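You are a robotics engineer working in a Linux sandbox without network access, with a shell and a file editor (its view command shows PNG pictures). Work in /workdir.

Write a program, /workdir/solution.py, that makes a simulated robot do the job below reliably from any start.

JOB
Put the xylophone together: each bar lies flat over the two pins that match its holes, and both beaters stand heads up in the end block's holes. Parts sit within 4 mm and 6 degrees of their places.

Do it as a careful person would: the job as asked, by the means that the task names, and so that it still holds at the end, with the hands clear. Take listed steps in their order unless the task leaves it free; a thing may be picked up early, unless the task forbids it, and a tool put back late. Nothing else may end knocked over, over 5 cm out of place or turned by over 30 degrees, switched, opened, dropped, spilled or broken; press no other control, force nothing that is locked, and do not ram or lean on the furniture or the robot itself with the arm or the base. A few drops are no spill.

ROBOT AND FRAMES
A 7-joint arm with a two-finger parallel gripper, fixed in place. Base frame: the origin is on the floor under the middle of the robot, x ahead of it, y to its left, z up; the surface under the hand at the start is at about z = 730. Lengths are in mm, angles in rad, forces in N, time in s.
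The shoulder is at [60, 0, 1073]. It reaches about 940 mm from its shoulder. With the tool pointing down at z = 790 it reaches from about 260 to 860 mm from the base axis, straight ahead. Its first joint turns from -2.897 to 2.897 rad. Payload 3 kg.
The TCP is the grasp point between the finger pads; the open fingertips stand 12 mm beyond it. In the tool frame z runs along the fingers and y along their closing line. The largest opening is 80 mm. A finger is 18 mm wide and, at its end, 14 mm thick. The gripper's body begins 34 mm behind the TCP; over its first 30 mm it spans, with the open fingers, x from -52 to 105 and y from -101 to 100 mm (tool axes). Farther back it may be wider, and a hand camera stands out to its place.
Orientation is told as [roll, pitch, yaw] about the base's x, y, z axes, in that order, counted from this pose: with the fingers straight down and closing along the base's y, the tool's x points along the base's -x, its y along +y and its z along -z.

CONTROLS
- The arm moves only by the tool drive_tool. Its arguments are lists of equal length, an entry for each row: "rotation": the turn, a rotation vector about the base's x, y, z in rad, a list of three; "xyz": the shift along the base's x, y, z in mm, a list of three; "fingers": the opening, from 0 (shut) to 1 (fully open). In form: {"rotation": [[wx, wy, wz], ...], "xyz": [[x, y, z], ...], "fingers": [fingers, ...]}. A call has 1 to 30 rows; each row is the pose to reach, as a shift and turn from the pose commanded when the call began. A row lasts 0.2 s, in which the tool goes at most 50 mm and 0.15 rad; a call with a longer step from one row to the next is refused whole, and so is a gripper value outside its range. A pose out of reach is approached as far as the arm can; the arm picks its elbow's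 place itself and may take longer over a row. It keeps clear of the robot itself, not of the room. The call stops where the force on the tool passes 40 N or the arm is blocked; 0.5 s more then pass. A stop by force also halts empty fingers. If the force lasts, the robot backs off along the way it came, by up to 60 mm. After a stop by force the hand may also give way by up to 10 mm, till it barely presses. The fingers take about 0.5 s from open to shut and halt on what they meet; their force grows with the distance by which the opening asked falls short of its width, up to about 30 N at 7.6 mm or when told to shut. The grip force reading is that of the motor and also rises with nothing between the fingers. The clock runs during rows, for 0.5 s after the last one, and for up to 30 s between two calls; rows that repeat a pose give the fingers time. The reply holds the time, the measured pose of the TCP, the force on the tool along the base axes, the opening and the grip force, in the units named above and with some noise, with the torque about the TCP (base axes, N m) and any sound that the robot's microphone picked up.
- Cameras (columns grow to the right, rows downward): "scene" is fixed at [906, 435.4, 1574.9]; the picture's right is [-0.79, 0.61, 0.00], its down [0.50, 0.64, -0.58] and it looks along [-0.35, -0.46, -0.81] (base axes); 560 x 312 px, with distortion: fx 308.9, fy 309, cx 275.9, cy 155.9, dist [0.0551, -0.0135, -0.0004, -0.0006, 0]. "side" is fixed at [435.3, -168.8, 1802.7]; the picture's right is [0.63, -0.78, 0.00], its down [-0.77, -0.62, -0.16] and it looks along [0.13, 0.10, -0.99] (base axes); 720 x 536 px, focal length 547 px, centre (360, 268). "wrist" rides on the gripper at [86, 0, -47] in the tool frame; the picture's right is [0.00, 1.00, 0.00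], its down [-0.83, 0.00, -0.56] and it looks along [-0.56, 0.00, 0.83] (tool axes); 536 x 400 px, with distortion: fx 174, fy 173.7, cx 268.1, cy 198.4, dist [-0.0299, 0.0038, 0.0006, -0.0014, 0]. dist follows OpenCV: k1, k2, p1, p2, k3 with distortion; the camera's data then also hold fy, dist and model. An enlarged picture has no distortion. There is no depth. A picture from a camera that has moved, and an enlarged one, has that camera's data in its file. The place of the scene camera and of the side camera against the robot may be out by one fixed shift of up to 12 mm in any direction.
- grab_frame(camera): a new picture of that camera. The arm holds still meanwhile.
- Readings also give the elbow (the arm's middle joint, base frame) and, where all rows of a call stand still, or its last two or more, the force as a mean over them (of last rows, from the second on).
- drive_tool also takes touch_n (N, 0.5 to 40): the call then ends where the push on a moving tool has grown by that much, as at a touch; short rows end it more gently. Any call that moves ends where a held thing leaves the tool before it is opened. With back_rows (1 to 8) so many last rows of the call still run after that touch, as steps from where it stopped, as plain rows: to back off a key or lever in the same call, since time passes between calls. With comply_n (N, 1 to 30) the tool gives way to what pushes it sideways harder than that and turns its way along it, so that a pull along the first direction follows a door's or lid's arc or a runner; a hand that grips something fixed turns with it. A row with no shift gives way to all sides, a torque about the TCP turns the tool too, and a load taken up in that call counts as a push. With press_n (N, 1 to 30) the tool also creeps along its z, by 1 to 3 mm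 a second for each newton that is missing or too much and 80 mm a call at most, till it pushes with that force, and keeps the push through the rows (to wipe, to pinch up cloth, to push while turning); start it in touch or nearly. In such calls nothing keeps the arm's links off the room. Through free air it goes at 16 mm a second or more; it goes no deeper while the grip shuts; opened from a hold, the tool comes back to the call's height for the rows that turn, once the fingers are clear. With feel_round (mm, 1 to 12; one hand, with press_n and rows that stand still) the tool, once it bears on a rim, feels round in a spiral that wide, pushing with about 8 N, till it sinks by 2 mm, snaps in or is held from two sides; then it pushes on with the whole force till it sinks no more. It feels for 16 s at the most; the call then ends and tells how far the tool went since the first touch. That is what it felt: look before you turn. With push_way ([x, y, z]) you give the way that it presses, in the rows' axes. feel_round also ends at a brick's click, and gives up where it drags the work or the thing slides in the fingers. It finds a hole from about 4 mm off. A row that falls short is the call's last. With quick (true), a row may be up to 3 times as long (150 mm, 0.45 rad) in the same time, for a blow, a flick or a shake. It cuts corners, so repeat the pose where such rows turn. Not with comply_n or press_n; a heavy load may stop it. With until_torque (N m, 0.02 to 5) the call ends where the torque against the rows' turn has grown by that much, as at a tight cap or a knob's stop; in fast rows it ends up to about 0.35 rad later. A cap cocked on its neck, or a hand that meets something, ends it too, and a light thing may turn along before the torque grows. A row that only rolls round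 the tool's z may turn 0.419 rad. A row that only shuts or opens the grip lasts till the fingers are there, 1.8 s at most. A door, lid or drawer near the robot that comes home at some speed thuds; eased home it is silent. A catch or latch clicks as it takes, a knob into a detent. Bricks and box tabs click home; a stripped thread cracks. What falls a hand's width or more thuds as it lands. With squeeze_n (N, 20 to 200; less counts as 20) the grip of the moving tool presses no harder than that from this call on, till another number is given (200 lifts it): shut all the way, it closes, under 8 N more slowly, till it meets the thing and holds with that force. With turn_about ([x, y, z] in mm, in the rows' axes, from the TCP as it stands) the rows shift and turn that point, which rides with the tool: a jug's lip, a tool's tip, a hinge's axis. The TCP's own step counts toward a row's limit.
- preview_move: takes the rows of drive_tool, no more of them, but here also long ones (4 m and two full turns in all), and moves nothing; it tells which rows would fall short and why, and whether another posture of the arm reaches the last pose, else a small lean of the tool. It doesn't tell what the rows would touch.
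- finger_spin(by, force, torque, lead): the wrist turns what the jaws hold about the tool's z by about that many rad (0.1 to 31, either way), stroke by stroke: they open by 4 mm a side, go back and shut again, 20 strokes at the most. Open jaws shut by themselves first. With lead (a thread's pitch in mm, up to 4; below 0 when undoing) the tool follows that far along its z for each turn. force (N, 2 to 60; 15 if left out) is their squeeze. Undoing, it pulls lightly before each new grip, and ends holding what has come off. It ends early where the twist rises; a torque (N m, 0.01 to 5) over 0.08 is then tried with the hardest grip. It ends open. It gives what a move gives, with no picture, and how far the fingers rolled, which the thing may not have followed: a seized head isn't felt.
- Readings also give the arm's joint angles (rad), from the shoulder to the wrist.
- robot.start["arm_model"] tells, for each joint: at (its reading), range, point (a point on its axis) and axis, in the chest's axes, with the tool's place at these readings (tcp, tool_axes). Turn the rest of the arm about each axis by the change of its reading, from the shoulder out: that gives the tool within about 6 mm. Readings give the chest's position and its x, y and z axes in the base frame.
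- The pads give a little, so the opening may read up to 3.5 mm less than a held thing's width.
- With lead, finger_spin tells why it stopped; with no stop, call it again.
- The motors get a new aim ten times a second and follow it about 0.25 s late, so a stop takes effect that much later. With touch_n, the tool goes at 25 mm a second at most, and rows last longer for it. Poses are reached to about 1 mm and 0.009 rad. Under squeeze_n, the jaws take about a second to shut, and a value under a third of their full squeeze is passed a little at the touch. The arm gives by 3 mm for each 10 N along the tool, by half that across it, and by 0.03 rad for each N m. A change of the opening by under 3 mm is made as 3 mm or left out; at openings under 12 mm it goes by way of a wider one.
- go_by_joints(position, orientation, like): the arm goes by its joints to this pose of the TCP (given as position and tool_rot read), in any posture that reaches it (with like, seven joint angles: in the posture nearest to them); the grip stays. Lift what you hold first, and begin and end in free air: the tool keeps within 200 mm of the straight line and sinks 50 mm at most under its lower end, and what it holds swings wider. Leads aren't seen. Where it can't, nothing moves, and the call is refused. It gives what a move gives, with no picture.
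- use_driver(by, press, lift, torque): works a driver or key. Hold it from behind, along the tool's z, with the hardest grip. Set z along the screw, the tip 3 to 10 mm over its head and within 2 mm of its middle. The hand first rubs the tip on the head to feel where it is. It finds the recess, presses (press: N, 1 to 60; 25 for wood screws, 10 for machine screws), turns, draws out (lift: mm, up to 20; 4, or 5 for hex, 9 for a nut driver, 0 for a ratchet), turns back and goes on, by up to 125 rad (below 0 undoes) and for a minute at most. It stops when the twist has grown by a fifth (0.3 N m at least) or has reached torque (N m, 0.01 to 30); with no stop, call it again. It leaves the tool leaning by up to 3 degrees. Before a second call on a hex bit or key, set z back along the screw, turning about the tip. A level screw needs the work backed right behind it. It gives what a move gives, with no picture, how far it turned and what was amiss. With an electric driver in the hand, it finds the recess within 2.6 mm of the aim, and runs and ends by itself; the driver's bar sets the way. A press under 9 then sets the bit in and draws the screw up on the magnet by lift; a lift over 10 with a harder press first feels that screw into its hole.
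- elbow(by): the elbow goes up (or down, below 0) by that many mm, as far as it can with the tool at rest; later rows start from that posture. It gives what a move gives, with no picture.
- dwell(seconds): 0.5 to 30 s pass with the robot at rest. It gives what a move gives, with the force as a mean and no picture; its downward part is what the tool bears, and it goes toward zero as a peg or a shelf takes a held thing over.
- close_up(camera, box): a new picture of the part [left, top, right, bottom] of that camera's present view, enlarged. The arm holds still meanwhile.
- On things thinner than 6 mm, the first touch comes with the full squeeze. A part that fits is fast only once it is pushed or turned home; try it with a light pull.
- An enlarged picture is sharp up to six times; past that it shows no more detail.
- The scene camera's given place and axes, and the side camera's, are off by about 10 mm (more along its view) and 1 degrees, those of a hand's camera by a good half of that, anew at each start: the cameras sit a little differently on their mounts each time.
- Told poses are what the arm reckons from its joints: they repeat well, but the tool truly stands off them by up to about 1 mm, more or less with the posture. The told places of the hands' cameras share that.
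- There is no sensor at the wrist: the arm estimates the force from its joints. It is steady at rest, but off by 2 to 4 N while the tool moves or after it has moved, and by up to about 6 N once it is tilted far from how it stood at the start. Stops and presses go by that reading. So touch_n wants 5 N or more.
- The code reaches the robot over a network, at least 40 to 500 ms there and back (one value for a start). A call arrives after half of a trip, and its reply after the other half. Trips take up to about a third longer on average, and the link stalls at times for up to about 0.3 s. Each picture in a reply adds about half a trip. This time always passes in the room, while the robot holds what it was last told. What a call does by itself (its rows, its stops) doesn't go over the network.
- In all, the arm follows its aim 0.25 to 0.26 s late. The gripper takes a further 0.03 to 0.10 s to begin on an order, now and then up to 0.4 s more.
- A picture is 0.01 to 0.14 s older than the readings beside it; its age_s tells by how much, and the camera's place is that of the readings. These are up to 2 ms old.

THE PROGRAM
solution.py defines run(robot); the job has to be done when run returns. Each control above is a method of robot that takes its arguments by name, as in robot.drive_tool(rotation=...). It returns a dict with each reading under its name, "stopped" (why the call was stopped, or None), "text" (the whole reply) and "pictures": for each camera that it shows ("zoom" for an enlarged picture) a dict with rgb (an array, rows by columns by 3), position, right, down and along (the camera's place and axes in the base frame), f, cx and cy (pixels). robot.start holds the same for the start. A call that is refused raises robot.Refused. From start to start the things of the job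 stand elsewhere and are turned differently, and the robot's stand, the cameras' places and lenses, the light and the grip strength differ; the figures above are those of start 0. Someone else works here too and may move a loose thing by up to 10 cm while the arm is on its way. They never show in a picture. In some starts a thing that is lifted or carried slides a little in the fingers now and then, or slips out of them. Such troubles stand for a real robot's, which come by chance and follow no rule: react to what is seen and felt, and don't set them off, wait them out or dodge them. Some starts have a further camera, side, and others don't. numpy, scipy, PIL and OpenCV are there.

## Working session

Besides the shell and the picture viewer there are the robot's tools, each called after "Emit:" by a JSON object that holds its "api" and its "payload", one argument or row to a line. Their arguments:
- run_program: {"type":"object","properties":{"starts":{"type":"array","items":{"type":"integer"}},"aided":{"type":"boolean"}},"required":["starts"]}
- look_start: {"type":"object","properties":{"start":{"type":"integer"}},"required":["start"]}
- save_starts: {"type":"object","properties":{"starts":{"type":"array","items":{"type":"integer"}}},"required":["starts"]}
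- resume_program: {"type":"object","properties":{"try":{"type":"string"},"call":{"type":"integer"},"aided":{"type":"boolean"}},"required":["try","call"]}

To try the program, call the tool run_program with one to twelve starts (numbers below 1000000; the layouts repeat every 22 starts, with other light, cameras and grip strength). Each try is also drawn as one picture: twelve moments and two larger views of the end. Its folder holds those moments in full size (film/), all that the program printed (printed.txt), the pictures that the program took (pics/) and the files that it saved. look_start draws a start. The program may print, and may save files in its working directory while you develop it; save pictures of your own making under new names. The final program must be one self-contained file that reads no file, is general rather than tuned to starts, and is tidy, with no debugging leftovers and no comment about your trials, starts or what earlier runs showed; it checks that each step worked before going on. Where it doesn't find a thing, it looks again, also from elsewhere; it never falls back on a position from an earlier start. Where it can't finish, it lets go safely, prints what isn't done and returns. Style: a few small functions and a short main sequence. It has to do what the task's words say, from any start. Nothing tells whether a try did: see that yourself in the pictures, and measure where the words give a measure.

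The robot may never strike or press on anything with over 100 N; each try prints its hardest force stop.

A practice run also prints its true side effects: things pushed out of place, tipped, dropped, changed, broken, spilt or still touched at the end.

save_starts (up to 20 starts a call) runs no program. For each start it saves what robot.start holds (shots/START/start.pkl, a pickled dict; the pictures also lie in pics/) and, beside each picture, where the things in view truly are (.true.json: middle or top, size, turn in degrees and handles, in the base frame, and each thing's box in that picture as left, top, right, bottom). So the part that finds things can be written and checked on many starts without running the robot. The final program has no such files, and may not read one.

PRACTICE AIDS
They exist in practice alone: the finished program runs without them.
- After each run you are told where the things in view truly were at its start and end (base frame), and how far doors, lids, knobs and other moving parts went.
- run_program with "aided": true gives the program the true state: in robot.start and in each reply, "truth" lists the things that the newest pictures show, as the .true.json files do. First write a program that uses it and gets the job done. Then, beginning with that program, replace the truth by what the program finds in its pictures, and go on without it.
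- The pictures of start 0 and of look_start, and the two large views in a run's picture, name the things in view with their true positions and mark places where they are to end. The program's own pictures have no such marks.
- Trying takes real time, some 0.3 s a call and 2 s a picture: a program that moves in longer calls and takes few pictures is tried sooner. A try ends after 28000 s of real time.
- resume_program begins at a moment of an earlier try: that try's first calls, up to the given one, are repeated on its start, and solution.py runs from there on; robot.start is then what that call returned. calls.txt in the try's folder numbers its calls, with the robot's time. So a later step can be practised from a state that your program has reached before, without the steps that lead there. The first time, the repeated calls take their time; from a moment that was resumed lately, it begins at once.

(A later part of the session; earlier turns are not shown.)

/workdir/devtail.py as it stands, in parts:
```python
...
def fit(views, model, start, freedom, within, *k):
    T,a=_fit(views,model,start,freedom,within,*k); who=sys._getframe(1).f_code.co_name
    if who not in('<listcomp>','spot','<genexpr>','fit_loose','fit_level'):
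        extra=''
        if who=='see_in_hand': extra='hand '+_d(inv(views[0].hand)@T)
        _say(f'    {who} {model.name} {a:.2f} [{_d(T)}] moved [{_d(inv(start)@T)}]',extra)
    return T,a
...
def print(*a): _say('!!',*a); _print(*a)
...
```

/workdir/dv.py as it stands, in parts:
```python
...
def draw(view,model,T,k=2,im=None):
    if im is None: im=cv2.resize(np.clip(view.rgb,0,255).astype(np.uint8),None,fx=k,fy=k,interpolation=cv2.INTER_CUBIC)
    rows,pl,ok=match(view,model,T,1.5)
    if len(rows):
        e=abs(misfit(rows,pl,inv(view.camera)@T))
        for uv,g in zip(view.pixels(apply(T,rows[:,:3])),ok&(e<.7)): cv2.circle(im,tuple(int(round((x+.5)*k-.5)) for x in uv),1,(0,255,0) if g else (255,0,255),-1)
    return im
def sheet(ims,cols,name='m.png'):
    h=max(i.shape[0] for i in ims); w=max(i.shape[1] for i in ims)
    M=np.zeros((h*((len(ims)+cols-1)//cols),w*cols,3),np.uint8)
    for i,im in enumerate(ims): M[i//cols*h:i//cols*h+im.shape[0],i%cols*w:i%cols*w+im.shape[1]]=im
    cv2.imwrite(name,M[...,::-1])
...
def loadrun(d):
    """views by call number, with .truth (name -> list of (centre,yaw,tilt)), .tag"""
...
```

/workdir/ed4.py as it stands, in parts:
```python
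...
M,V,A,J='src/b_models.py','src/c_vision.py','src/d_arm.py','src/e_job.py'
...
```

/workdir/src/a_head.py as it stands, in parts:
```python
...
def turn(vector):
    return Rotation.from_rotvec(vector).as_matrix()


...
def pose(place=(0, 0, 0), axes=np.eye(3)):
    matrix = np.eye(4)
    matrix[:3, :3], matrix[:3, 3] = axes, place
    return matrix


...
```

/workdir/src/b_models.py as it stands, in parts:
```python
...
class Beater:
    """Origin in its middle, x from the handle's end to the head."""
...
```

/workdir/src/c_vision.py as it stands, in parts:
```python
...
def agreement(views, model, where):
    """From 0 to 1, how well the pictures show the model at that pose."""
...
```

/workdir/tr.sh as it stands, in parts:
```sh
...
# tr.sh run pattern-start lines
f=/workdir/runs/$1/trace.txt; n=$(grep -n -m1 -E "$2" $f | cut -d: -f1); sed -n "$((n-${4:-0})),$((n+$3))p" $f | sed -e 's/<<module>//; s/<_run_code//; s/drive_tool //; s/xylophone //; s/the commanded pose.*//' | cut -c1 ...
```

Emit:
{"api": "run_program", "payload": {
  "starts": [6,10,11,12],
  "aided": true
}}

```text
start 6: the program ran to its end; ended at 748 s after 367 calls; force stops 0; side effects: none; picture: runs/022_start6/film.png
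truly, at the start (base frame, mm): red xylophone bar middle [270.0, 645.0, 755.0], turned -45.0 degrees; orange xylophone bar middle [733.0, 274.0, 755.0], turned -45.0 degrees; yellow xylophone bar middle [362.0, 737.0, 755.0], turned -45.0 degrees; green xylophone bar middle [641.0, 182.0, 755.0], turned -45.0 degrees; teal xylophone bar middle [779.0, 320.0, 755.0], turned -45.0 degrees; blue xylophone bar middle [224.0, 599.0, 755.0], turned -45.0 degrees; purple xylophone bar middle [687.0, 228.0, 755.0], turned -45.0 degrees; pink xylophone bar middle [316.0, 691.0, 755.0], turned -45.0 degrees; xylophone beater middle [416.0, 776.0, 762.0], turned 45.0 degrees; xylophone beater middle [818.0, 373.0, 762.0], turned -135.0 degrees
truly, at the end (base frame, mm): red xylophone bar middle [438.0, 590.0, 788.0], turned -134.0 degrees; orange xylophone bar middle [465.0, 563.0, 788.0], turned 45.0 degrees; yellow xylophone bar middle [490.0, 538.0, 788.0], turned -135.0 degrees; green xylophone bar middle [517.0, 511.0, 788.0], turned 45.0 degrees; teal xylophone bar middle [543.0, 485.0, 788.0], turned 45.0 degrees; blue xylophone bar middle [568.0, 459.0, 788.0], turned -135.0 degrees; purple xylophone bar middle [595.0, 433.0, 788.0], turned 45.0 degrees; pink xylophone bar middle [622.0, 406.0, 788.0], turned -135.0 degrees; xylophone beater middle [626.0, 364.0, 830.0], turned -31.0 degrees; xylophone beater middle [664.0, 400.0, 830.0], turned 56.0 degrees; xylophone frame middle [535.0, 493.0, 774.0], turned -45.0 degrees; plywood board middle [521.0, 479.0, 746.0], turned -45.0 degrees
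truly, parts that move: top right linen drawer slides from 0 (shut) to 304 (open) mm: 0 at the start, 0 to 0 on the way, 0 at the end
blue bar: stopped in row 6: the held thing left the tool; the commanded pose is now the measured one
green bar: INJECTED drop at [641. 182. 804.]
purple bar: INJECTED drop at [680. 243. 833.]
yellow bar: INJECTED drop at [362. 736. 815.]
beater: INJECTED drop at [719. 308. 911.]
beater: it is held askew
beater: the fingers do not get hold of it
beater: INJECTED drop at [410. 780. 814.]
the xylophone is together

start 10: the program ran to its end; ended at 1147 s after 525 calls; force stops 0; side effects: none; picture: runs/022_start10/film.png
truly, at the start (base frame, mm): red xylophone bar middle [597.0, 315.0, 755.0], turned -90.0 degrees; orange xylophone bar middle [662.0, -275.0, 755.0], turned -90.0 degrees; yellow xylophone bar middle [727.0, 315.0, 755.0], turned -90.0 degrees; green xylophone bar middle [532.0, -275.0, 755.0], turned -90.0 degrees; teal xylophone bar middle [727.0, -275.0, 755.0], turned -90.0 degrees; blue xylophone bar middle [532.0, 315.0, 755.0], turned -90.0 degrees; purple xylophone bar middle [597.0, -275.0, 755.0], turned -90.0 degrees; pink xylophone bar middle [662.0, 315.0, 755.0], turned -90.0 degrees; xylophone beater middle [793.0, 305.0, 762.0], turned 0.0 degrees; xylophone beater middle [793.0, -265.0, 762.0], turned 180.0 degrees; xylophone frame middle [677.0, 20.0, 774.0], turned -90.0 degrees; plywood board middle [657.0, 20.0, 746.0], turned -90.0 degrees
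truly, at the end (base frame, mm): red xylophone bar middle [677.0, 158.0, 788.0], turned -180.0 degrees; orange xylophone bar middle [678.0, 120.0, 788.0], turned 0.0 degrees; yellow xylophone bar middle [677.0, 83.0, 788.0], turned -180.0 degrees; green xylophone bar middle [678.0, 47.0, 788.0], turned 0.0 degrees; teal xylophone bar middle [676.0, 11.0, 788.0], turned 0.0 degrees; blue xylophone bar middle [677.0, -28.0, 788.0], turned -180.0 degrees; purple xylophone bar middle [677.0, -65.0, 788.0], turned 0.0 degrees; pink xylophone bar middle [678.0, -101.0, 788.0], turned 180.0 degrees; xylophone beater middle [648.0, -138.0, 830.0], turned 53.0 degrees; xylophone beater middle [705.0, -135.0, 830.0], turned 51.0 degrees; xylophone frame middle [677.0, 20.0, 774.0], turned -90.0 degrees; plywood board middle [657.0, 20.0, 746.0], turned -90.0 degrees; red t-shirt middle [969.0, -267.0, 761.0], its own corners (two of the hem, then the upper outer ends) [[946.0, -296.0, 731.0], [954.0, -232.0, 731.0], [945.0, -180.0, 731.0], [1007.0, -306.0, 731.0]], the middle of its top edge [981.0, -245.0, 788.0], 20% lying open
truly, parts that move: top right linen drawer slides from 0 (shut) to 304 (open) mm: 0 at the start, 0 to 0 on the way, 0 at the end
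pink bar: INJECTED drop at [662. 315. 815.]
blue bar: INJECTED drop at [677. -28. 833.]
orange bar: INJECTED drop at [670. -78. 833.]
orange bar: it is held askew
orange bar: the fingers do not get hold of it
purple bar: INJECTED drop at [ 598. -276.  805.]
teal bar: INJECTED drop at [677.  10. 833.]
red bar: INJECTED drop at [598. 315. 795.]
beater: INJECTED drop at [ 678. -241.  835.]
beater: its views disagree
beater: it is held askew
beater: its views disagree
beater: the fingers do not get hold of it
beater: the fingers do not get hold of it
beater: INJECTED drop at [ 648. -155.  912.]
the xylophone is together

start 11: the program ran to its end; ended at 804 s after 383 calls; force stops 0; side effects: none; picture: runs/022_start11/film.png
truly, at the start (base frame, mm): red xylophone bar middle [597.0, 215.0, 755.0], turned -90.0 degrees; orange xylophone bar middle [662.0, -375.0, 755.0], turned -90.0 degrees; yellow xylophone bar middle [727.0, 215.0, 755.0], turned -90.0 degrees; green xylophone bar middle [532.0, -375.0, 755.0], turned -90.0 degrees; teal xylophone bar middle [727.0, -375.0, 755.0], turned -90.0 degrees; blue xylophone bar middle [532.0, 215.0, 755.0], turned -90.0 degrees; purple xylophone bar middle [597.0, -375.0, 755.0], turned -90.0 degrees; pink xylophone bar middle [662.0, 215.0, 755.0], turned -90.0 degrees; xylophone beater middle [793.0, 205.0, 762.0], turned 0.0 degrees; xylophone beater middle [793.0, -365.0, 762.0], turned 180.0 degrees
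truly, at the end (base frame, mm): red xylophone bar middle [677.0, 57.0, 788.0], turned -180.0 degrees; orange xylophone bar middle [677.0, 20.0, 788.0], turned -1.0 degrees; yellow xylophone bar middle [677.0, -16.0, 788.0], turned 180.0 degrees; green xylophone bar middle [677.0, -54.0, 788.0], turned 0.0 degrees; teal xylophone bar middle [677.0, -90.0, 788.0], turned 0.0 degrees; blue xylophone bar middle [676.0, -128.0, 788.0], turned 180.0 degrees; purple xylophone bar middle [677.0, -165.0, 788.0], turned 0.0 degrees; pink xylophone bar middle [677.0, -201.0, 788.0], turned 180.0 degrees; xylophone beater middle [704.0, -236.0, 830.0], turned -112.0 degrees; xylophone beater middle [648.0, -236.0, 830.0], turned 27.0 degrees; xylophone frame middle [677.0, -80.0, 774.0], turned -90.0 degrees; plywood board middle [657.0, -80.0, 746.0], turned -90.0 degrees; red t-shirt middle [969.0, -367.0, 761.0], its own corners (two of the hem, then the upper outer ends) [[946.0, -396.0, 731.0], [954.0, -333.0, 731.0], [945.0, -280.0, 731.0], [1007.0, -406.0, 731.0]], the middle of its top edge [981.0, -346.0, 788.0], 20% lying open
truly, parts that move: top right linen drawer slides from 0 (shut) to 304 (open) mm: 0 at the start, 0 to 0 on the way, 0 at the end
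blue bar: INJECTED drop at [ 678. -127.  833.]
blue bar: it is not in its seat
green bar: INJECTED drop at [ 584. -261.  834.]
purple bar: INJECTED drop at [ 596. -376.  785.]
red bar: INJECTED drop at [655. 103. 833.]
red bar: the fingers do not get hold of it
red bar: the fingers do not get hold of it
beater: INJECTED drop at [792. 220. 814.]
beater: INJECTED drop at [ 793. -379.  784.]
the xylophone is together

start 12: the program ran to its end; ended at 952 s after 469 calls; force stops 0; side effects: none; picture: runs/022_start12/film.png
truly, at the start (base frame, mm): red xylophone bar middle [597.0, 315.0, 755.0], turned -90.0 degrees; orange xylophone bar middle [662.0, -275.0, 755.0], turned -90.0 degrees; yellow xylophone bar middle [727.0, 315.0, 755.0], turned -90.0 degrees; green xylophone bar middle [532.0, -275.0, 755.0], turned -90.0 degrees; teal xylophone bar middle [727.0, -275.0, 755.0], turned -90.0 degrees; blue xylophone bar middle [532.0, 315.0, 755.0], turned -90.0 degrees; purple xylophone bar middle [597.0, -275.0, 755.0], turned -90.0 degrees; pink xylophone bar middle [662.0, 315.0, 755.0], turned -90.0 degrees; xylophone beater middle [793.0, 305.0, 762.0], turned 0.0 degrees; xylophone beater middle [793.0, -265.0, 762.0], turned 180.0 degrees; xylophone frame middle [677.0, 20.0, 774.0], turned -90.0 degrees; plywood board middle [657.0, 20.0, 746.0], turned -90.0 degrees
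truly, at the end (base frame, mm): red xylophone bar middle [676.0, 157.0, 788.0], turned -180.0 degrees; orange xylophone bar middle [677.0, 120.0, 788.0], turned 0.0 degrees; yellow xylophone bar middle [678.0, 83.0, 788.0], turned 180.0 degrees; green xylophone bar middle [678.0, 46.0, 788.0], turned 0.0 degrees; teal xylophone bar middle [677.0, 9.0, 788.0], turned 0.0 degrees; blue xylophone bar middle [678.0, -28.0, 788.0], turned -180.0 degrees; purple xylophone bar middle [677.0, -64.0, 788.0], turned 0.0 degrees; pink xylophone bar middle [677.0, -102.0, 788.0], turned 180.0 degrees; xylophone beater middle [650.0, -137.0, 830.0], turned -144.0 degrees; xylophone beater middle [705.0, -137.0, 830.0], turned 42.0 degrees; xylophone frame middle [677.0, 20.0, 774.0], turned -90.0 degrees; plywood board middle [657.0, 20.0, 746.0], turned -90.0 degrees; red t-shirt middle [969.0, -267.0, 761.0], its own corners (two of the hem, then the upper outer ends) [[946.0, -296.0, 731.0], [954.0, -232.0, 731.0], [945.0, -180.0, 731.0], [1007.0, -306.0, 731.0]], the middle of its top edge [981.0, -245.0, 788.0], 20% lying open
truly, parts that move: top right linen drawer slides from 0 (shut) to 304 (open) mm: 0 at the start, 0 to 0 on the way, 0 at the end
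pink bar: INJECTED drop at [ 677. -101.  832.]
pink bar: it is not in its seat
pink bar: it is held askew
blue bar: INJECTED drop at [542. 291. 833.]
blue bar: its views disagree
blue bar: its views disagree
green bar: INJECTED drop at [ 553. -229.  832.]
orange bar: INJECTED drop at [ 669. -106.  832.]
teal bar: INJECTED drop at [ 729. -257.  832.]
beater: INJECTED drop at [ 705. -250.  829.]
beater: the fingers do not get hold of it
beater: INJECTED drop at [747. 200. 833.]
beater: the fingers do not get hold of it
the xylophone is together
```

```bash
cd /workdir; for s in 6 10 11 12; do echo == $s; grep -n -E '^!!|ROUND|GRASP|HOLD|feel_to<take_hold|grip<take_hold|put_back|draw_clear|TRUE' runs/022_start$s/trace.txt | grep -v 'frame\|board\|shirt' | sed -e 's/drive_tool //; s/_drop_drive<//; s/xylophone //; s/ q \[.*\] / /; s/the commanded pose.*//' > /tmp/f$s; grep -B7 -E 'do not get|disagree|askew' /tmp/f$s | cut -c1-150; done | head -150
```

```text
== 6
408:       TRUE beater [706.0, 321.0, 771.0] -147.0 100
420:    ROUND beater 709.3 325.2 759.6 -49.2 0.0 0.0 -> 706.6 320.9 770.9 -44.9 -9.9 0.8
423:    GRASP -14.4 0.0 1.0 -0.0 -0.0 -0.8 lean [-0.12, 0.12, -0.99] open 17
424:250 feel_to<take_hold 8 t 504.8 [716.7, 311.1, 769.4] [-1.2, -0.6, 0.4] w 17.1  
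425:251 grip<take_hold 3 t 506.3 [716.8, 310.6, 769.4] [-1.6, -0.6, 0.4] w 6.7  
426:    HOLD -14.4 0.0 1.0 -0.0 -0.0 0.0
429:       TRUE beater [706.0, 321.0, 821.0] -150.0 100
437:!! beater: it is held askew
442:258 feel_to<put_back 14 t 524.8 [621.9, 200.4, 761.0] [-1.2, -0.4, 0.6] w 6.7 stopped in row 13: the force on the tool changed by as much as was a
448:       TRUE beater [634.0, 187.0, 753.0] 45.0 90
461:    ROUND beater 632.1 186.6 754.1 135.1 0.0 0.0 -> 632.8 187.8 752.6 135.1 -0.0 -0.0
465:    GRASP -14.4 0.0 3.0 0.0 0.0 0.0 lean [0.0, -0.0, -1.0] open 17
466:274 feel_to<take_hold 8 t 568.2 [622.1, 198.0, 761.2] [-1.2, -1.6, 2.6] w 16.8 stopped in row 8: the force on the tool changed by as much as was a
467:!! beater: the fingers do not get hold of it
== 10
192:       TRUE teal bar [729.0, -279.0, 755.0] -99.0 0
193:       TRUE pink bar [678.0, -101.0, 788.0] 180.0 0
209:    ROUND orange bar 650.6 -182.0 748.0 156.2 0.0 0.0 -> 650.1 -181.9 748.9 156.1 -0.1 -0.8
212:    GRASP 42.0 0.0 13.5 -0.0 -0.0 -6.1 lean [0.05, 0.11, -0.99] open 32
213:123 feel_to<take_hold 8 t 252.1 [688.2, -200.4, 763.0] [-1.7, 0.3, 0.3] w 32.0  
214:124 grip<take_hold 3 t 253.6 [688.2, -200.3, 763.0] [-1.7, 0.2, 0.3] w 24.4  
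215:    HOLD 42.0 0.0 13.5 180.0 0.0 6.1
217:!! orange bar: it is held askew
221:129 feel_to<put_back 14 t 265.4 [532.3, -317.4, 769.4] [-0.8, 0.4, -0.5] w 24.4 stopped in row 14: the force on the tool changed by as much as was
227:       TRUE orange bar [532.0, -274.0, 755.0] -89.0 0
241:    ROUND orange bar 477.5 -244.5 848.4 87.4 -8.3 74.1 -> 489.0 -252.6 807.9 89.6 -1.6 79.8
245:    GRASP -0.0 0.0 15.5 0.0 -0.0 -90.0 lean [0.17, -0.03, -0.98] open 31
246:145 feel_to<take_hold 7 t 307.6 [486.5, -252.7, 823.7] [-0.5, 0.6, 0.0] w 30.4  
247:146 grip<take_hold 3 t 309.0 [486.5, -252.6, 823.8] [-0.6, 0.5, 0.0] w 0.0  
248:!! orange bar: the fingers do not get hold of it
--
444:    GRASP -14.4 -0.0 1.0 0.0 0.0 0.0 lean [0.0, 0.0, -1.0] open 17
445:269 feel_to<take_hold 8 t 564.1 [792.4, -279.4, 762.5] [-1.3, 0.8, 0.6] w 16.8  
446:270 grip<take_hold 3 t 565.5 [792.4, -279.0, 762.2] [-1.7, 0.1, 0.3] w 6.7  
447:    HOLD -14.4 -0.0 1.0 0.0 0.0 0.0
450:       TRUE beater [792.0, -265.0, 813.0] -180.0 90
455:!! beater: INJECTED drop at [ 678. -241.  835.]
462:       TRUE beater [679.0, -224.0, 771.0] 143.0 100
474:!! beater: its views disagree
488:    ROUND beater 686.4 -224.9 760.8 -97.2 0.0 0.0 -> 679.6 -225.1 771.8 -90.9 -9.7 1.1
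491:    GRASP -14.4 -0.0 1.0 0.0 -0.0 -1.2 lean [0.0, 0.17, -0.99] open 17
492:302 feel_to<take_hold 7 t 641.6 [679.5, -239.2, 769.9] [-1.5, 0.0, -0.1] w 17.0  
493:303 grip<take_hold 3 t 643.1 [679.5, -239.4, 770.0] [-1.5, 0.0, 0.0] w 6.4  
494:    HOLD -14.4 -0.0 1.0 0.0 -0.0 0.0
497:       TRUE beater [680.0, -224.0, 821.0] 144.0 100
505:!! beater: it is held askew
510:310 feel_to<put_back 14 t 661.6 [532.2, -245.1, 760.9] [-1.4, 1.0, 1.4] w 6.4 stopped in row 13: the force on the tool changed by as much as was a
516:       TRUE beater [532.0, -262.0, 753.0] 1.0 90
527:!! beater: its views disagree
574:    ROUND beater 531.9 -261.0 752.1 90.4 0.0 0.0 -> 532.3 -261.4 753.3 90.3 -0.1 0.0
578:    GRASP -14.4 -0.0 1.0 0.0 0.0 -0.0 lean [0.0, -0.0, -1.0] open 17
579:353 feel_to<take_hold 8 t 776.1 [532.2, -247.5, 761.1] [-0.7, 0.5, 0.0] w 16.3 stopped in row 7: the force on the tool changed by as much as was a
580:!! beater: the fingers do not get hold of it
626:    ROUND beater 531.9 -261.3 752.9 90.5 0.0 0.0 -> 533.8 -259.8 740.8 91.5 10.2 -0.2
630:    GRASP -14.4 0.0 1.0 -0.0 0.0 0.2 lean [-0.0, 0.18, -0.98] open 17
631:385 feel_to<take_hold 7 t 857.8 [533.7, -248.4, 762.7] [-0.2, 0.4, 0.8] w 16.6 stopped in row 3: the force on the tool changed by as much as was a
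632:!! beater: the fingers do not get hold of it
== 11
363:210 grip<take_hold 3 t 440.8 [596.9, 215.5, 765.1] [1.3, -0.2, 0.1] w 24.4  
364:    HOLD 0.0 0.0 9.4 180.0 0.0 0.0
369:!! red bar: INJECTED drop at [655. 103. 833.]
376:       TRUE red bar [639.0, 126.0, 748.0] -154.0 0
392:    ROUND red bar 638.9 127.3 748.7 25.7 0.0 0.0 -> 638.7 127.0 748.8 25.8 0.0 -0.1
395:    GRASP 42.1 0.0 11.9 180.0 -3.4 -0.0 lean [-0.05, -0.03, -1.0] open 43
396:230 feel_to<take_hold 7 t 487.6 [678.0, 146.6, 766.1] [-1.5, 0.7, 1.6] w 43.0 stopped in row 6: the force on the tool changed by as much as was as
397:!! red bar: the fingers do not get hold of it
417:    ROUND red bar 639.4 127.4 748.2 25.8 0.0 0.0 -> 638.7 126.8 749.2 25.8 0.1 -0.6
420:    GRASP 42.1 0.0 11.9 -180.0 -3.4 -0.0 lean [-0.05, -0.04, -1.0] open 43
421:245 feel_to<take_hold 7 t 525.3 [677.8, 146.3, 764.0] [0.0, 0.2, 0.3] w 43.0 stopped in row 7: the force on the tool changed by as much as was ask
422:!! red bar: the fingers do not get hold of it
== 12
93:       TRUE pink bar [669.0, -79.0, 794.0] 169.0 90
118:!! pink bar: it is not in its seat
137:    ROUND pink bar 668.9 -78.4 796.7 169.7 2.4 -86.8 -> 669.2 -79.2 794.5 169.5 -0.1 -89.8
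140:    GRASP 0.0 -0.0 15.5 0.0 -0.0 90.0 lean [0.0, 0.0, -1.0] open 31
141:76 feel_to<take_hold 7 t 147.7 [668.9, -79.0, 810.2] [0.9, 0.9, -0.2] w 31.0  
142:77 grip<take_hold 3 t 149.1 [668.9, -78.9, 810.3] [1.0, 1.1, -0.2] w 12.0  
143:    HOLD 0.0 0.0 15.5 180.0 0.0 90.0
145:!! pink bar: it is held askew
--
196:       TRUE pink bar [677.0, -102.0, 788.0] -180.0 180
202:    GRASP 0.0 -0.0 9.4 180.0 0.0 0.0 lean [0.0, 0.0, -1.0] open 43
203:114 feel_to<take_hold 8 t 225.4 [532.1, 315.0, 764.4] [0.9, 0.4, 0.1] w 42.7  
204:115 grip<take_hold 3 t 226.8 [532.1, 315.0, 764.5] [0.9, 0.3, 0.2] w 24.0  
205:    HOLD 0.0 0.0 9.4 180.0 0.0 0.0
209:!! blue bar: INJECTED drop at [542. 291. 833.]
216:       TRUE blue bar [531.0, 315.0, 755.0] -90.0 0
233:!! blue bar: its views disagree
253:!! blue bar: its views disagree
--
539:    HOLD -14.4 -0.0 1.0 -0.0 0.0 0.0
542:       TRUE beater [793.0, -265.0, 812.0] -180.0 90
546:!! beater: INJECTED drop at [ 705. -250.  829.]
553:       TRUE beater [746.0, -248.0, 753.0] -179.0 90
608:    ROUND beater 746.0 -248.0 752.4 -89.7 0.0 0.0 -> 746.4 -248.1 752.4 -89.8 0.4 0.0
611:    GRASP -14.4 -0.0 1.0 0.0 -0.0 -0.0 lean [0.0, -0.01, -1.0] open 17
612:356 feel_to<take_hold 7 t 734.7 [746.9, -262.6, 761.3] [-0.8, 0.0, 0.8] w 17.0 stopped in row 7: the force on the tool changed by as much as was a
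613:!! beater: the fingers do not get hold of it
--
687:       TRUE blue bar [678.0, -28.0, 788.0] -180.0 0
688:       TRUE beater [793.0, 305.0, 812.0] 0.0 90
692:!! beater: INJECTED drop at [747. 200. 833.]
699:       TRUE beater [761.0, 236.0, 750.0] -171.0 87
710:    ROUND beater 770.4 242.3 729.5 97.7 16.9 -1.0 -> 761.8 237.9 743.0 91.6 8.3 1.0
714:    GRASP -22.4 -0.0 1.0 0.0 0.0 -1.0 lean [-0.0, 0.14, -0.99] open 17
715:418 feel_to<take_hold 8 t 866.9 [761.4, 256.3, 773.9] [-0.5, -1.6, 1.2] w 16.9 stopped in row 3: the force on the tool changed by as much as was a
716:!! beater: the fingers do not get hold of it
```

```bash
cd /workdir; f(){ sed -n "$2,$3p" runs/022_start$1/trace.txt | sed -e 's/drive_tool //; s/_drop_drive<//; s/xylophone //; s/ q \[.*\] / /; s/the commanded pose.*//' | grep -v 'move<travel' | cut -c1-165; echo; }; f 6 428 437; f 10 226 241; f 12 214 233; f 10 461 474;  f 10 496 505; f 10 514 535
```

```text
253 look stand_beater<fit_part<assemble 161
       TRUE beater [706.0, 321.0, 821.0] -150.0 100
    see_in_hand beater 0.40 [707.7 319.2 822.0 -44.8 -9.8 0.1] moved [1.2 0.0 -1.0 -0.1 -0.1 -0.0] hand -13.2 0.0 -0.0 -0.1 -0.1 -0.0
    see_in_hand beater 0.42 [699.9 326.8 829.8 -44.9 -0.2 0.1] moved [1.3 0.2 -3.4 -0.0 1.7 0.0] hand -25.3 0.2 -5.8 -0.0 -9.7 -0.0
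    see_in_hand beater 0.44 [694.7 331.9 827.6 -44.9 -2.2 0.1] moved [-1.5 0.2 -3.7 -0.0 3.8 0.0] hand -32.1 0.2 -2.5 -0.0 -7.7 -0.0
    see_in_hand beater 0.44 [694.8 331.8 829.5 -44.9 -3.8 0.1] moved [-2.0 0.2 -1.8 -0.0 2.5 0.0] hand -32.3 0.2 -4.3 -0.0 -6.1 -0.0
    see_in_hand beater 0.56 [687.6 339.0 830.8 -44.9 -2.7 0.1] moved [-4.3 0.2 -1.6 -0.0 1.4 0.0] hand -42.5 0.2 -3.8 -0.0 -7.2 -0.0
    see_in_hand beater 0.52 [698.1 328.7 830.3 -44.7 -0.9 0.1] moved [2.6 0.1 -3.2 -0.1 2.5 0.0] hand -28.0 0.1 -5.8 -0.1 -9.0 -0.0
    see_in_hand beater 0.44 [694.7 331.9 827.6 -44.9 -2.1 0.1] moved [6.9 0.2 -4.9 -0.0 3.7 0.0] hand -32.1 0.2 -2.4 -0.0 -7.8 -0.0
!! beater: it is held askew

134 look survey<find_again<fit_part 161
       TRUE orange bar [532.0, -274.0, 755.0] -89.0 0
see_     loose orange bar 0.50 [522.7 -263.9 717.3 86.1 -11.5 -20.3] from [512.7 -275.4 739.2 90.0 0.0 0.0]
see_     loose orange bar 0.50 [510.4 -274.4 800.2 79.6 -28.7 11.0] from [533.7 -278.4 739.2 96.0 0.0 0.0]
see_     loose orange bar 0.44 [494.4 -262.5 835.1 99.8 18.6 -16.5] from [505.2 -258.9 811.2 90.0 0.0 0.0]
see_     loose orange bar 0.49 [522.5 -244.9 717.9 87.7 -7.0 -18.6] from [512.7 -242.4 739.2 90.0 0.0 0.0]
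see_     loose orange bar 0.80 [498.5 -256.6 787.1 89.9 0.0 90.0] from [491.7 -258.9 811.2 93.0 0.0 90.0]
135 look confirm<<genexpr><see_part 547
conf     loose orange bar 0.75 [477.5 -244.5 848.4 87.4 -8.3 74.1] from [498.5 -256.6 787.1 89.9 0.0 90.0]
137 look look_round<_look_round<pick_up 280
139 look look_round<_look_round<pick_up 385
141 look look_round<_look_round<pick_up 291
    ROUND orange bar 477.5 -244.5 848.4 87.4 -8.3 74.1 -> 489.0 -252.6 807.9 89.6 -1.6 79.8

124 look survey<find_again<fit_part 161
       TRUE blue bar [531.0, 315.0, 755.0] -90.0 0
see_     loose blue bar 0.75 [531.0 314.8 755.1 89.8 0.0 0.0] from [531.1 315.0 755.7 90.0 0.0 0.0]
see_     loose blue bar 0.75 [531.0 314.8 755.1 89.8 0.0 0.0] from [516.1 306.0 790.7 90.0 0.0 0.0]
see_     loose blue bar 0.57 [479.6 305.3 891.1 126.0 53.4 -25.9] from [529.6 346.5 755.7 90.0 0.0 0.0]
see_     loose blue bar 0.51 [493.1 308.3 844.2 111.2 39.8 -27.0] from [507.1 322.5 810.7 90.0 0.0 0.0]
see_     loose blue bar 0.77 [511.2 322.4 810.6 87.5 -6.1 81.4] from [529.6 316.5 738.7 90.0 0.0 90.0]
see_     loose blue bar 0.77 [511.1 322.4 810.8 87.5 -6.3 81.3] from [505.6 322.5 810.7 93.0 0.0 90.0]
see_     loose blue bar 0.62 [535.4 314.6 749.1 90.7 2.3 78.2] from [513.1 303.0 790.7 90.0 0.0 90.0]
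see_     loose blue bar 0.77 [511.2 322.4 810.6 87.6 -6.1 81.5] from [529.6 348.0 738.7 90.0 0.0 90.0]
125 look confirm<<genexpr><see_part 637
conf     loose blue bar 0.79 [510.9 322.7 811.8 87.3 -7.1 80.3] from [511.2 322.4 810.6 87.5 -6.1 81.4]
127 look look_round<_look_round<pick_up 354
129 look look_round<_look_round<pick_up 475
131 look look_round<_look_round<pick_up 370
!! blue bar: its views disagree

281 look survey<find_again<fit_part 161
       TRUE beater [679.0, -224.0, 771.0] 143.0 100
see_     loose beater 0.61 [675.2 -227.5 753.7 -87.9 0.0 0.0] from [683.1 -228.4 739.2 -86.0 0.0 0.0]
282 look confirm<<genexpr><see_part 640
conf     loose beater 0.27 [663.0 -235.2 785.8 -73.2 -27.0 3.2] from [675.2 -227.5 753.7 -87.9 0.0 0.0]
283 look confirm<<genexpr><see_part 443
conf     loose beater 0.56 [625.9 -281.7 803.2 -10.3 -38.8 -2.8] from [625.4 -283.0 799.7 -9.2 -35.5 -2.4]
285 look look_round<_look_round<pick_up 451
287 look look_round<_look_round<pick_up 392
289 look look_round<_look_round<pick_up 438
!! beater: its views disagree

305 look stand_beater<fit_part<assemble 161
       TRUE beater [680.0, -224.0, 821.0] 144.0 100
    see_in_hand beater 0.44 [679.8 -225.3 821.5 -90.9 -9.5 0.3] moved [0.0 -0.1 -0.1 -0.1 -0.2 -0.0] hand -14.4 -0.1 0.9 -0.1 -0.2 -0.0
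    see_in_hand beater 0.48 [679.8 -225.3 821.5 -91.0 -9.5 0.3] moved [0.2 -0.1 -3.9 -0.0 2.7 0.0] hand -14.4 -0.1 0.8 -0.0 -0.2 -0.0
    see_in_hand beater 0.44 [679.8 -225.3 821.5 -90.9 -9.5 0.3] moved [0.0 -0.1 -0.1 -0.1 -0.2 -0.0] hand -14.4 -0.1 0.9 -0.1 -0.2 -0.0
    see_in_hand beater 0.50 [680.0 -225.1 815.7 -91.2 -4.2 0.3] moved [0.9 -0.4 -1.8 0.2 0.3 -0.0] hand -13.6 -0.4 6.6 0.2 -5.5 0.0
    see_in_hand beater 0.54 [680.3 -196.2 828.6 -90.5 -3.0 0.3] moved [-6.4 -0.2 0.6 -0.4 1.9 0.0] hand -44.3 -0.2 -1.3 -0.4 -6.7 -0.1
    see_in_hand beater 0.48 [679.9 -226.2 826.9 -91.0 -14.4 0.3] moved [0.2 -0.3 1.8 -0.0 -1.0 -0.0] hand -14.4 -0.3 -4.6 -0.0 4.7 0.0
    see_in_hand beater 0.44 [679.8 -225.3 821.5 -90.9 -9.5 0.3] moved [0.2 -0.1 3.6 -0.1 -3.1 -0.0] hand -14.4 -0.1 0.9 -0.1 -0.2 0.0
!! beater: it is held askew

315 look survey<find_again<fit_part 161
       TRUE beater [532.0, -262.0, 753.0] 1.0 90
see_     loose beater 0.82 [550.6 -227.6 712.8 79.1 -24.9 -2.2] from [539.8 -254.4 739.2 90.0 0.0 0.0]
see_     loose beater 0.48 [473.7 -215.7 959.7 -106.8 26.3 6.2] from [605.8 -86.4 791.2 -76.0 0.0 0.0]
316 look confirm<<genexpr><see_part 806
conf     loose beater 0.56 [526.1 -235.8 767.2 72.3 -35.4 -4.8] from [550.6 -227.6 712.8 79.1 -24.9 -2.2]
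318 look look_round<_look_round<pick_up 311
320 look look_round<_look_round<pick_up 436
322 look look_round<_look_round<pick_up 368
!! beater: its views disagree
323 grip<recover 3 t 696.1 [527.0, -221.2, 896.2] [-0.8, -1.3, 0.2] w 20.5  
324 back_off<recover 5 t 697.8 [527.0, -221.1, 946.1] [-0.6, 0.1, -2.4] w 20.5  
325 dwell wait<recover<fit_part 0 t 700.5 [527.1, -221.2, 946.0] [-0.5, 0.0, -2.4] w 20.5  
327 look survey<find_again<fit_part 161
see_     loose beater 0.43 [513.2 -114.7 910.1 61.5 -20.9 -2.3] from [587.6 -39.3 811.2 78.0 0.0 0.0]
see_     loose beater 0.50 [634.5 -106.4 829.7 9.8 -19.2 2.2] from [733.1 -49.8 739.2 -4.0 0.0 0.0]
328 look confirm<<genexpr><see_part 829
```

```bash
cd /workdir; cat > t22.py <<'E'
from dv import *
ims=[]
def P(x,y,z,h,s=0): return pose([x,y,z],turn(np.radians(h)*Z)@turn(-np.radians(s)*Y))
for d,n,m,T in [('022_start6',253,Beater(),P(706.8,320.2,821,-44.9,-9.9)),('022_start10',305,Beater(),P(679.8,-225.3,821.5,-90.9,-9.5)),('022_start10',134,BARL[6],P(532,-274,755.3,91)),('022_start12',125,BARL[2],P(531,314.8,755.1,89.8)),('022_start10',315,Beater(),P(532.3,-261.4,753,90.3)),('022_start10',282,Beater(),P(679.6,-225.1,771.8,-90.9,-9.7))]:
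    V,*_=loadrun('runs/'+d); v=V[n]; print(d,n,round(agreement([v],m,T),2),[round(x[1],2) for x in [fit([v],m,T,m.loose,4)]])
    im=draw(v,m,T,2); ims.append(cv2.resize(im,(670,500),interpolation=cv2.INTER_AREA))
sheet(ims,3)
E
python t22.py
```

```text
022_start6 253 0.33 [0.4]
022_start10 305 0.46 [0.44]
022_start10 134 0.43 [0.7]
022_start12 125 0.89 [1.0]
022_start10 315 0.36 [0.38]
022_start10 282 0.73 [0.75]
```

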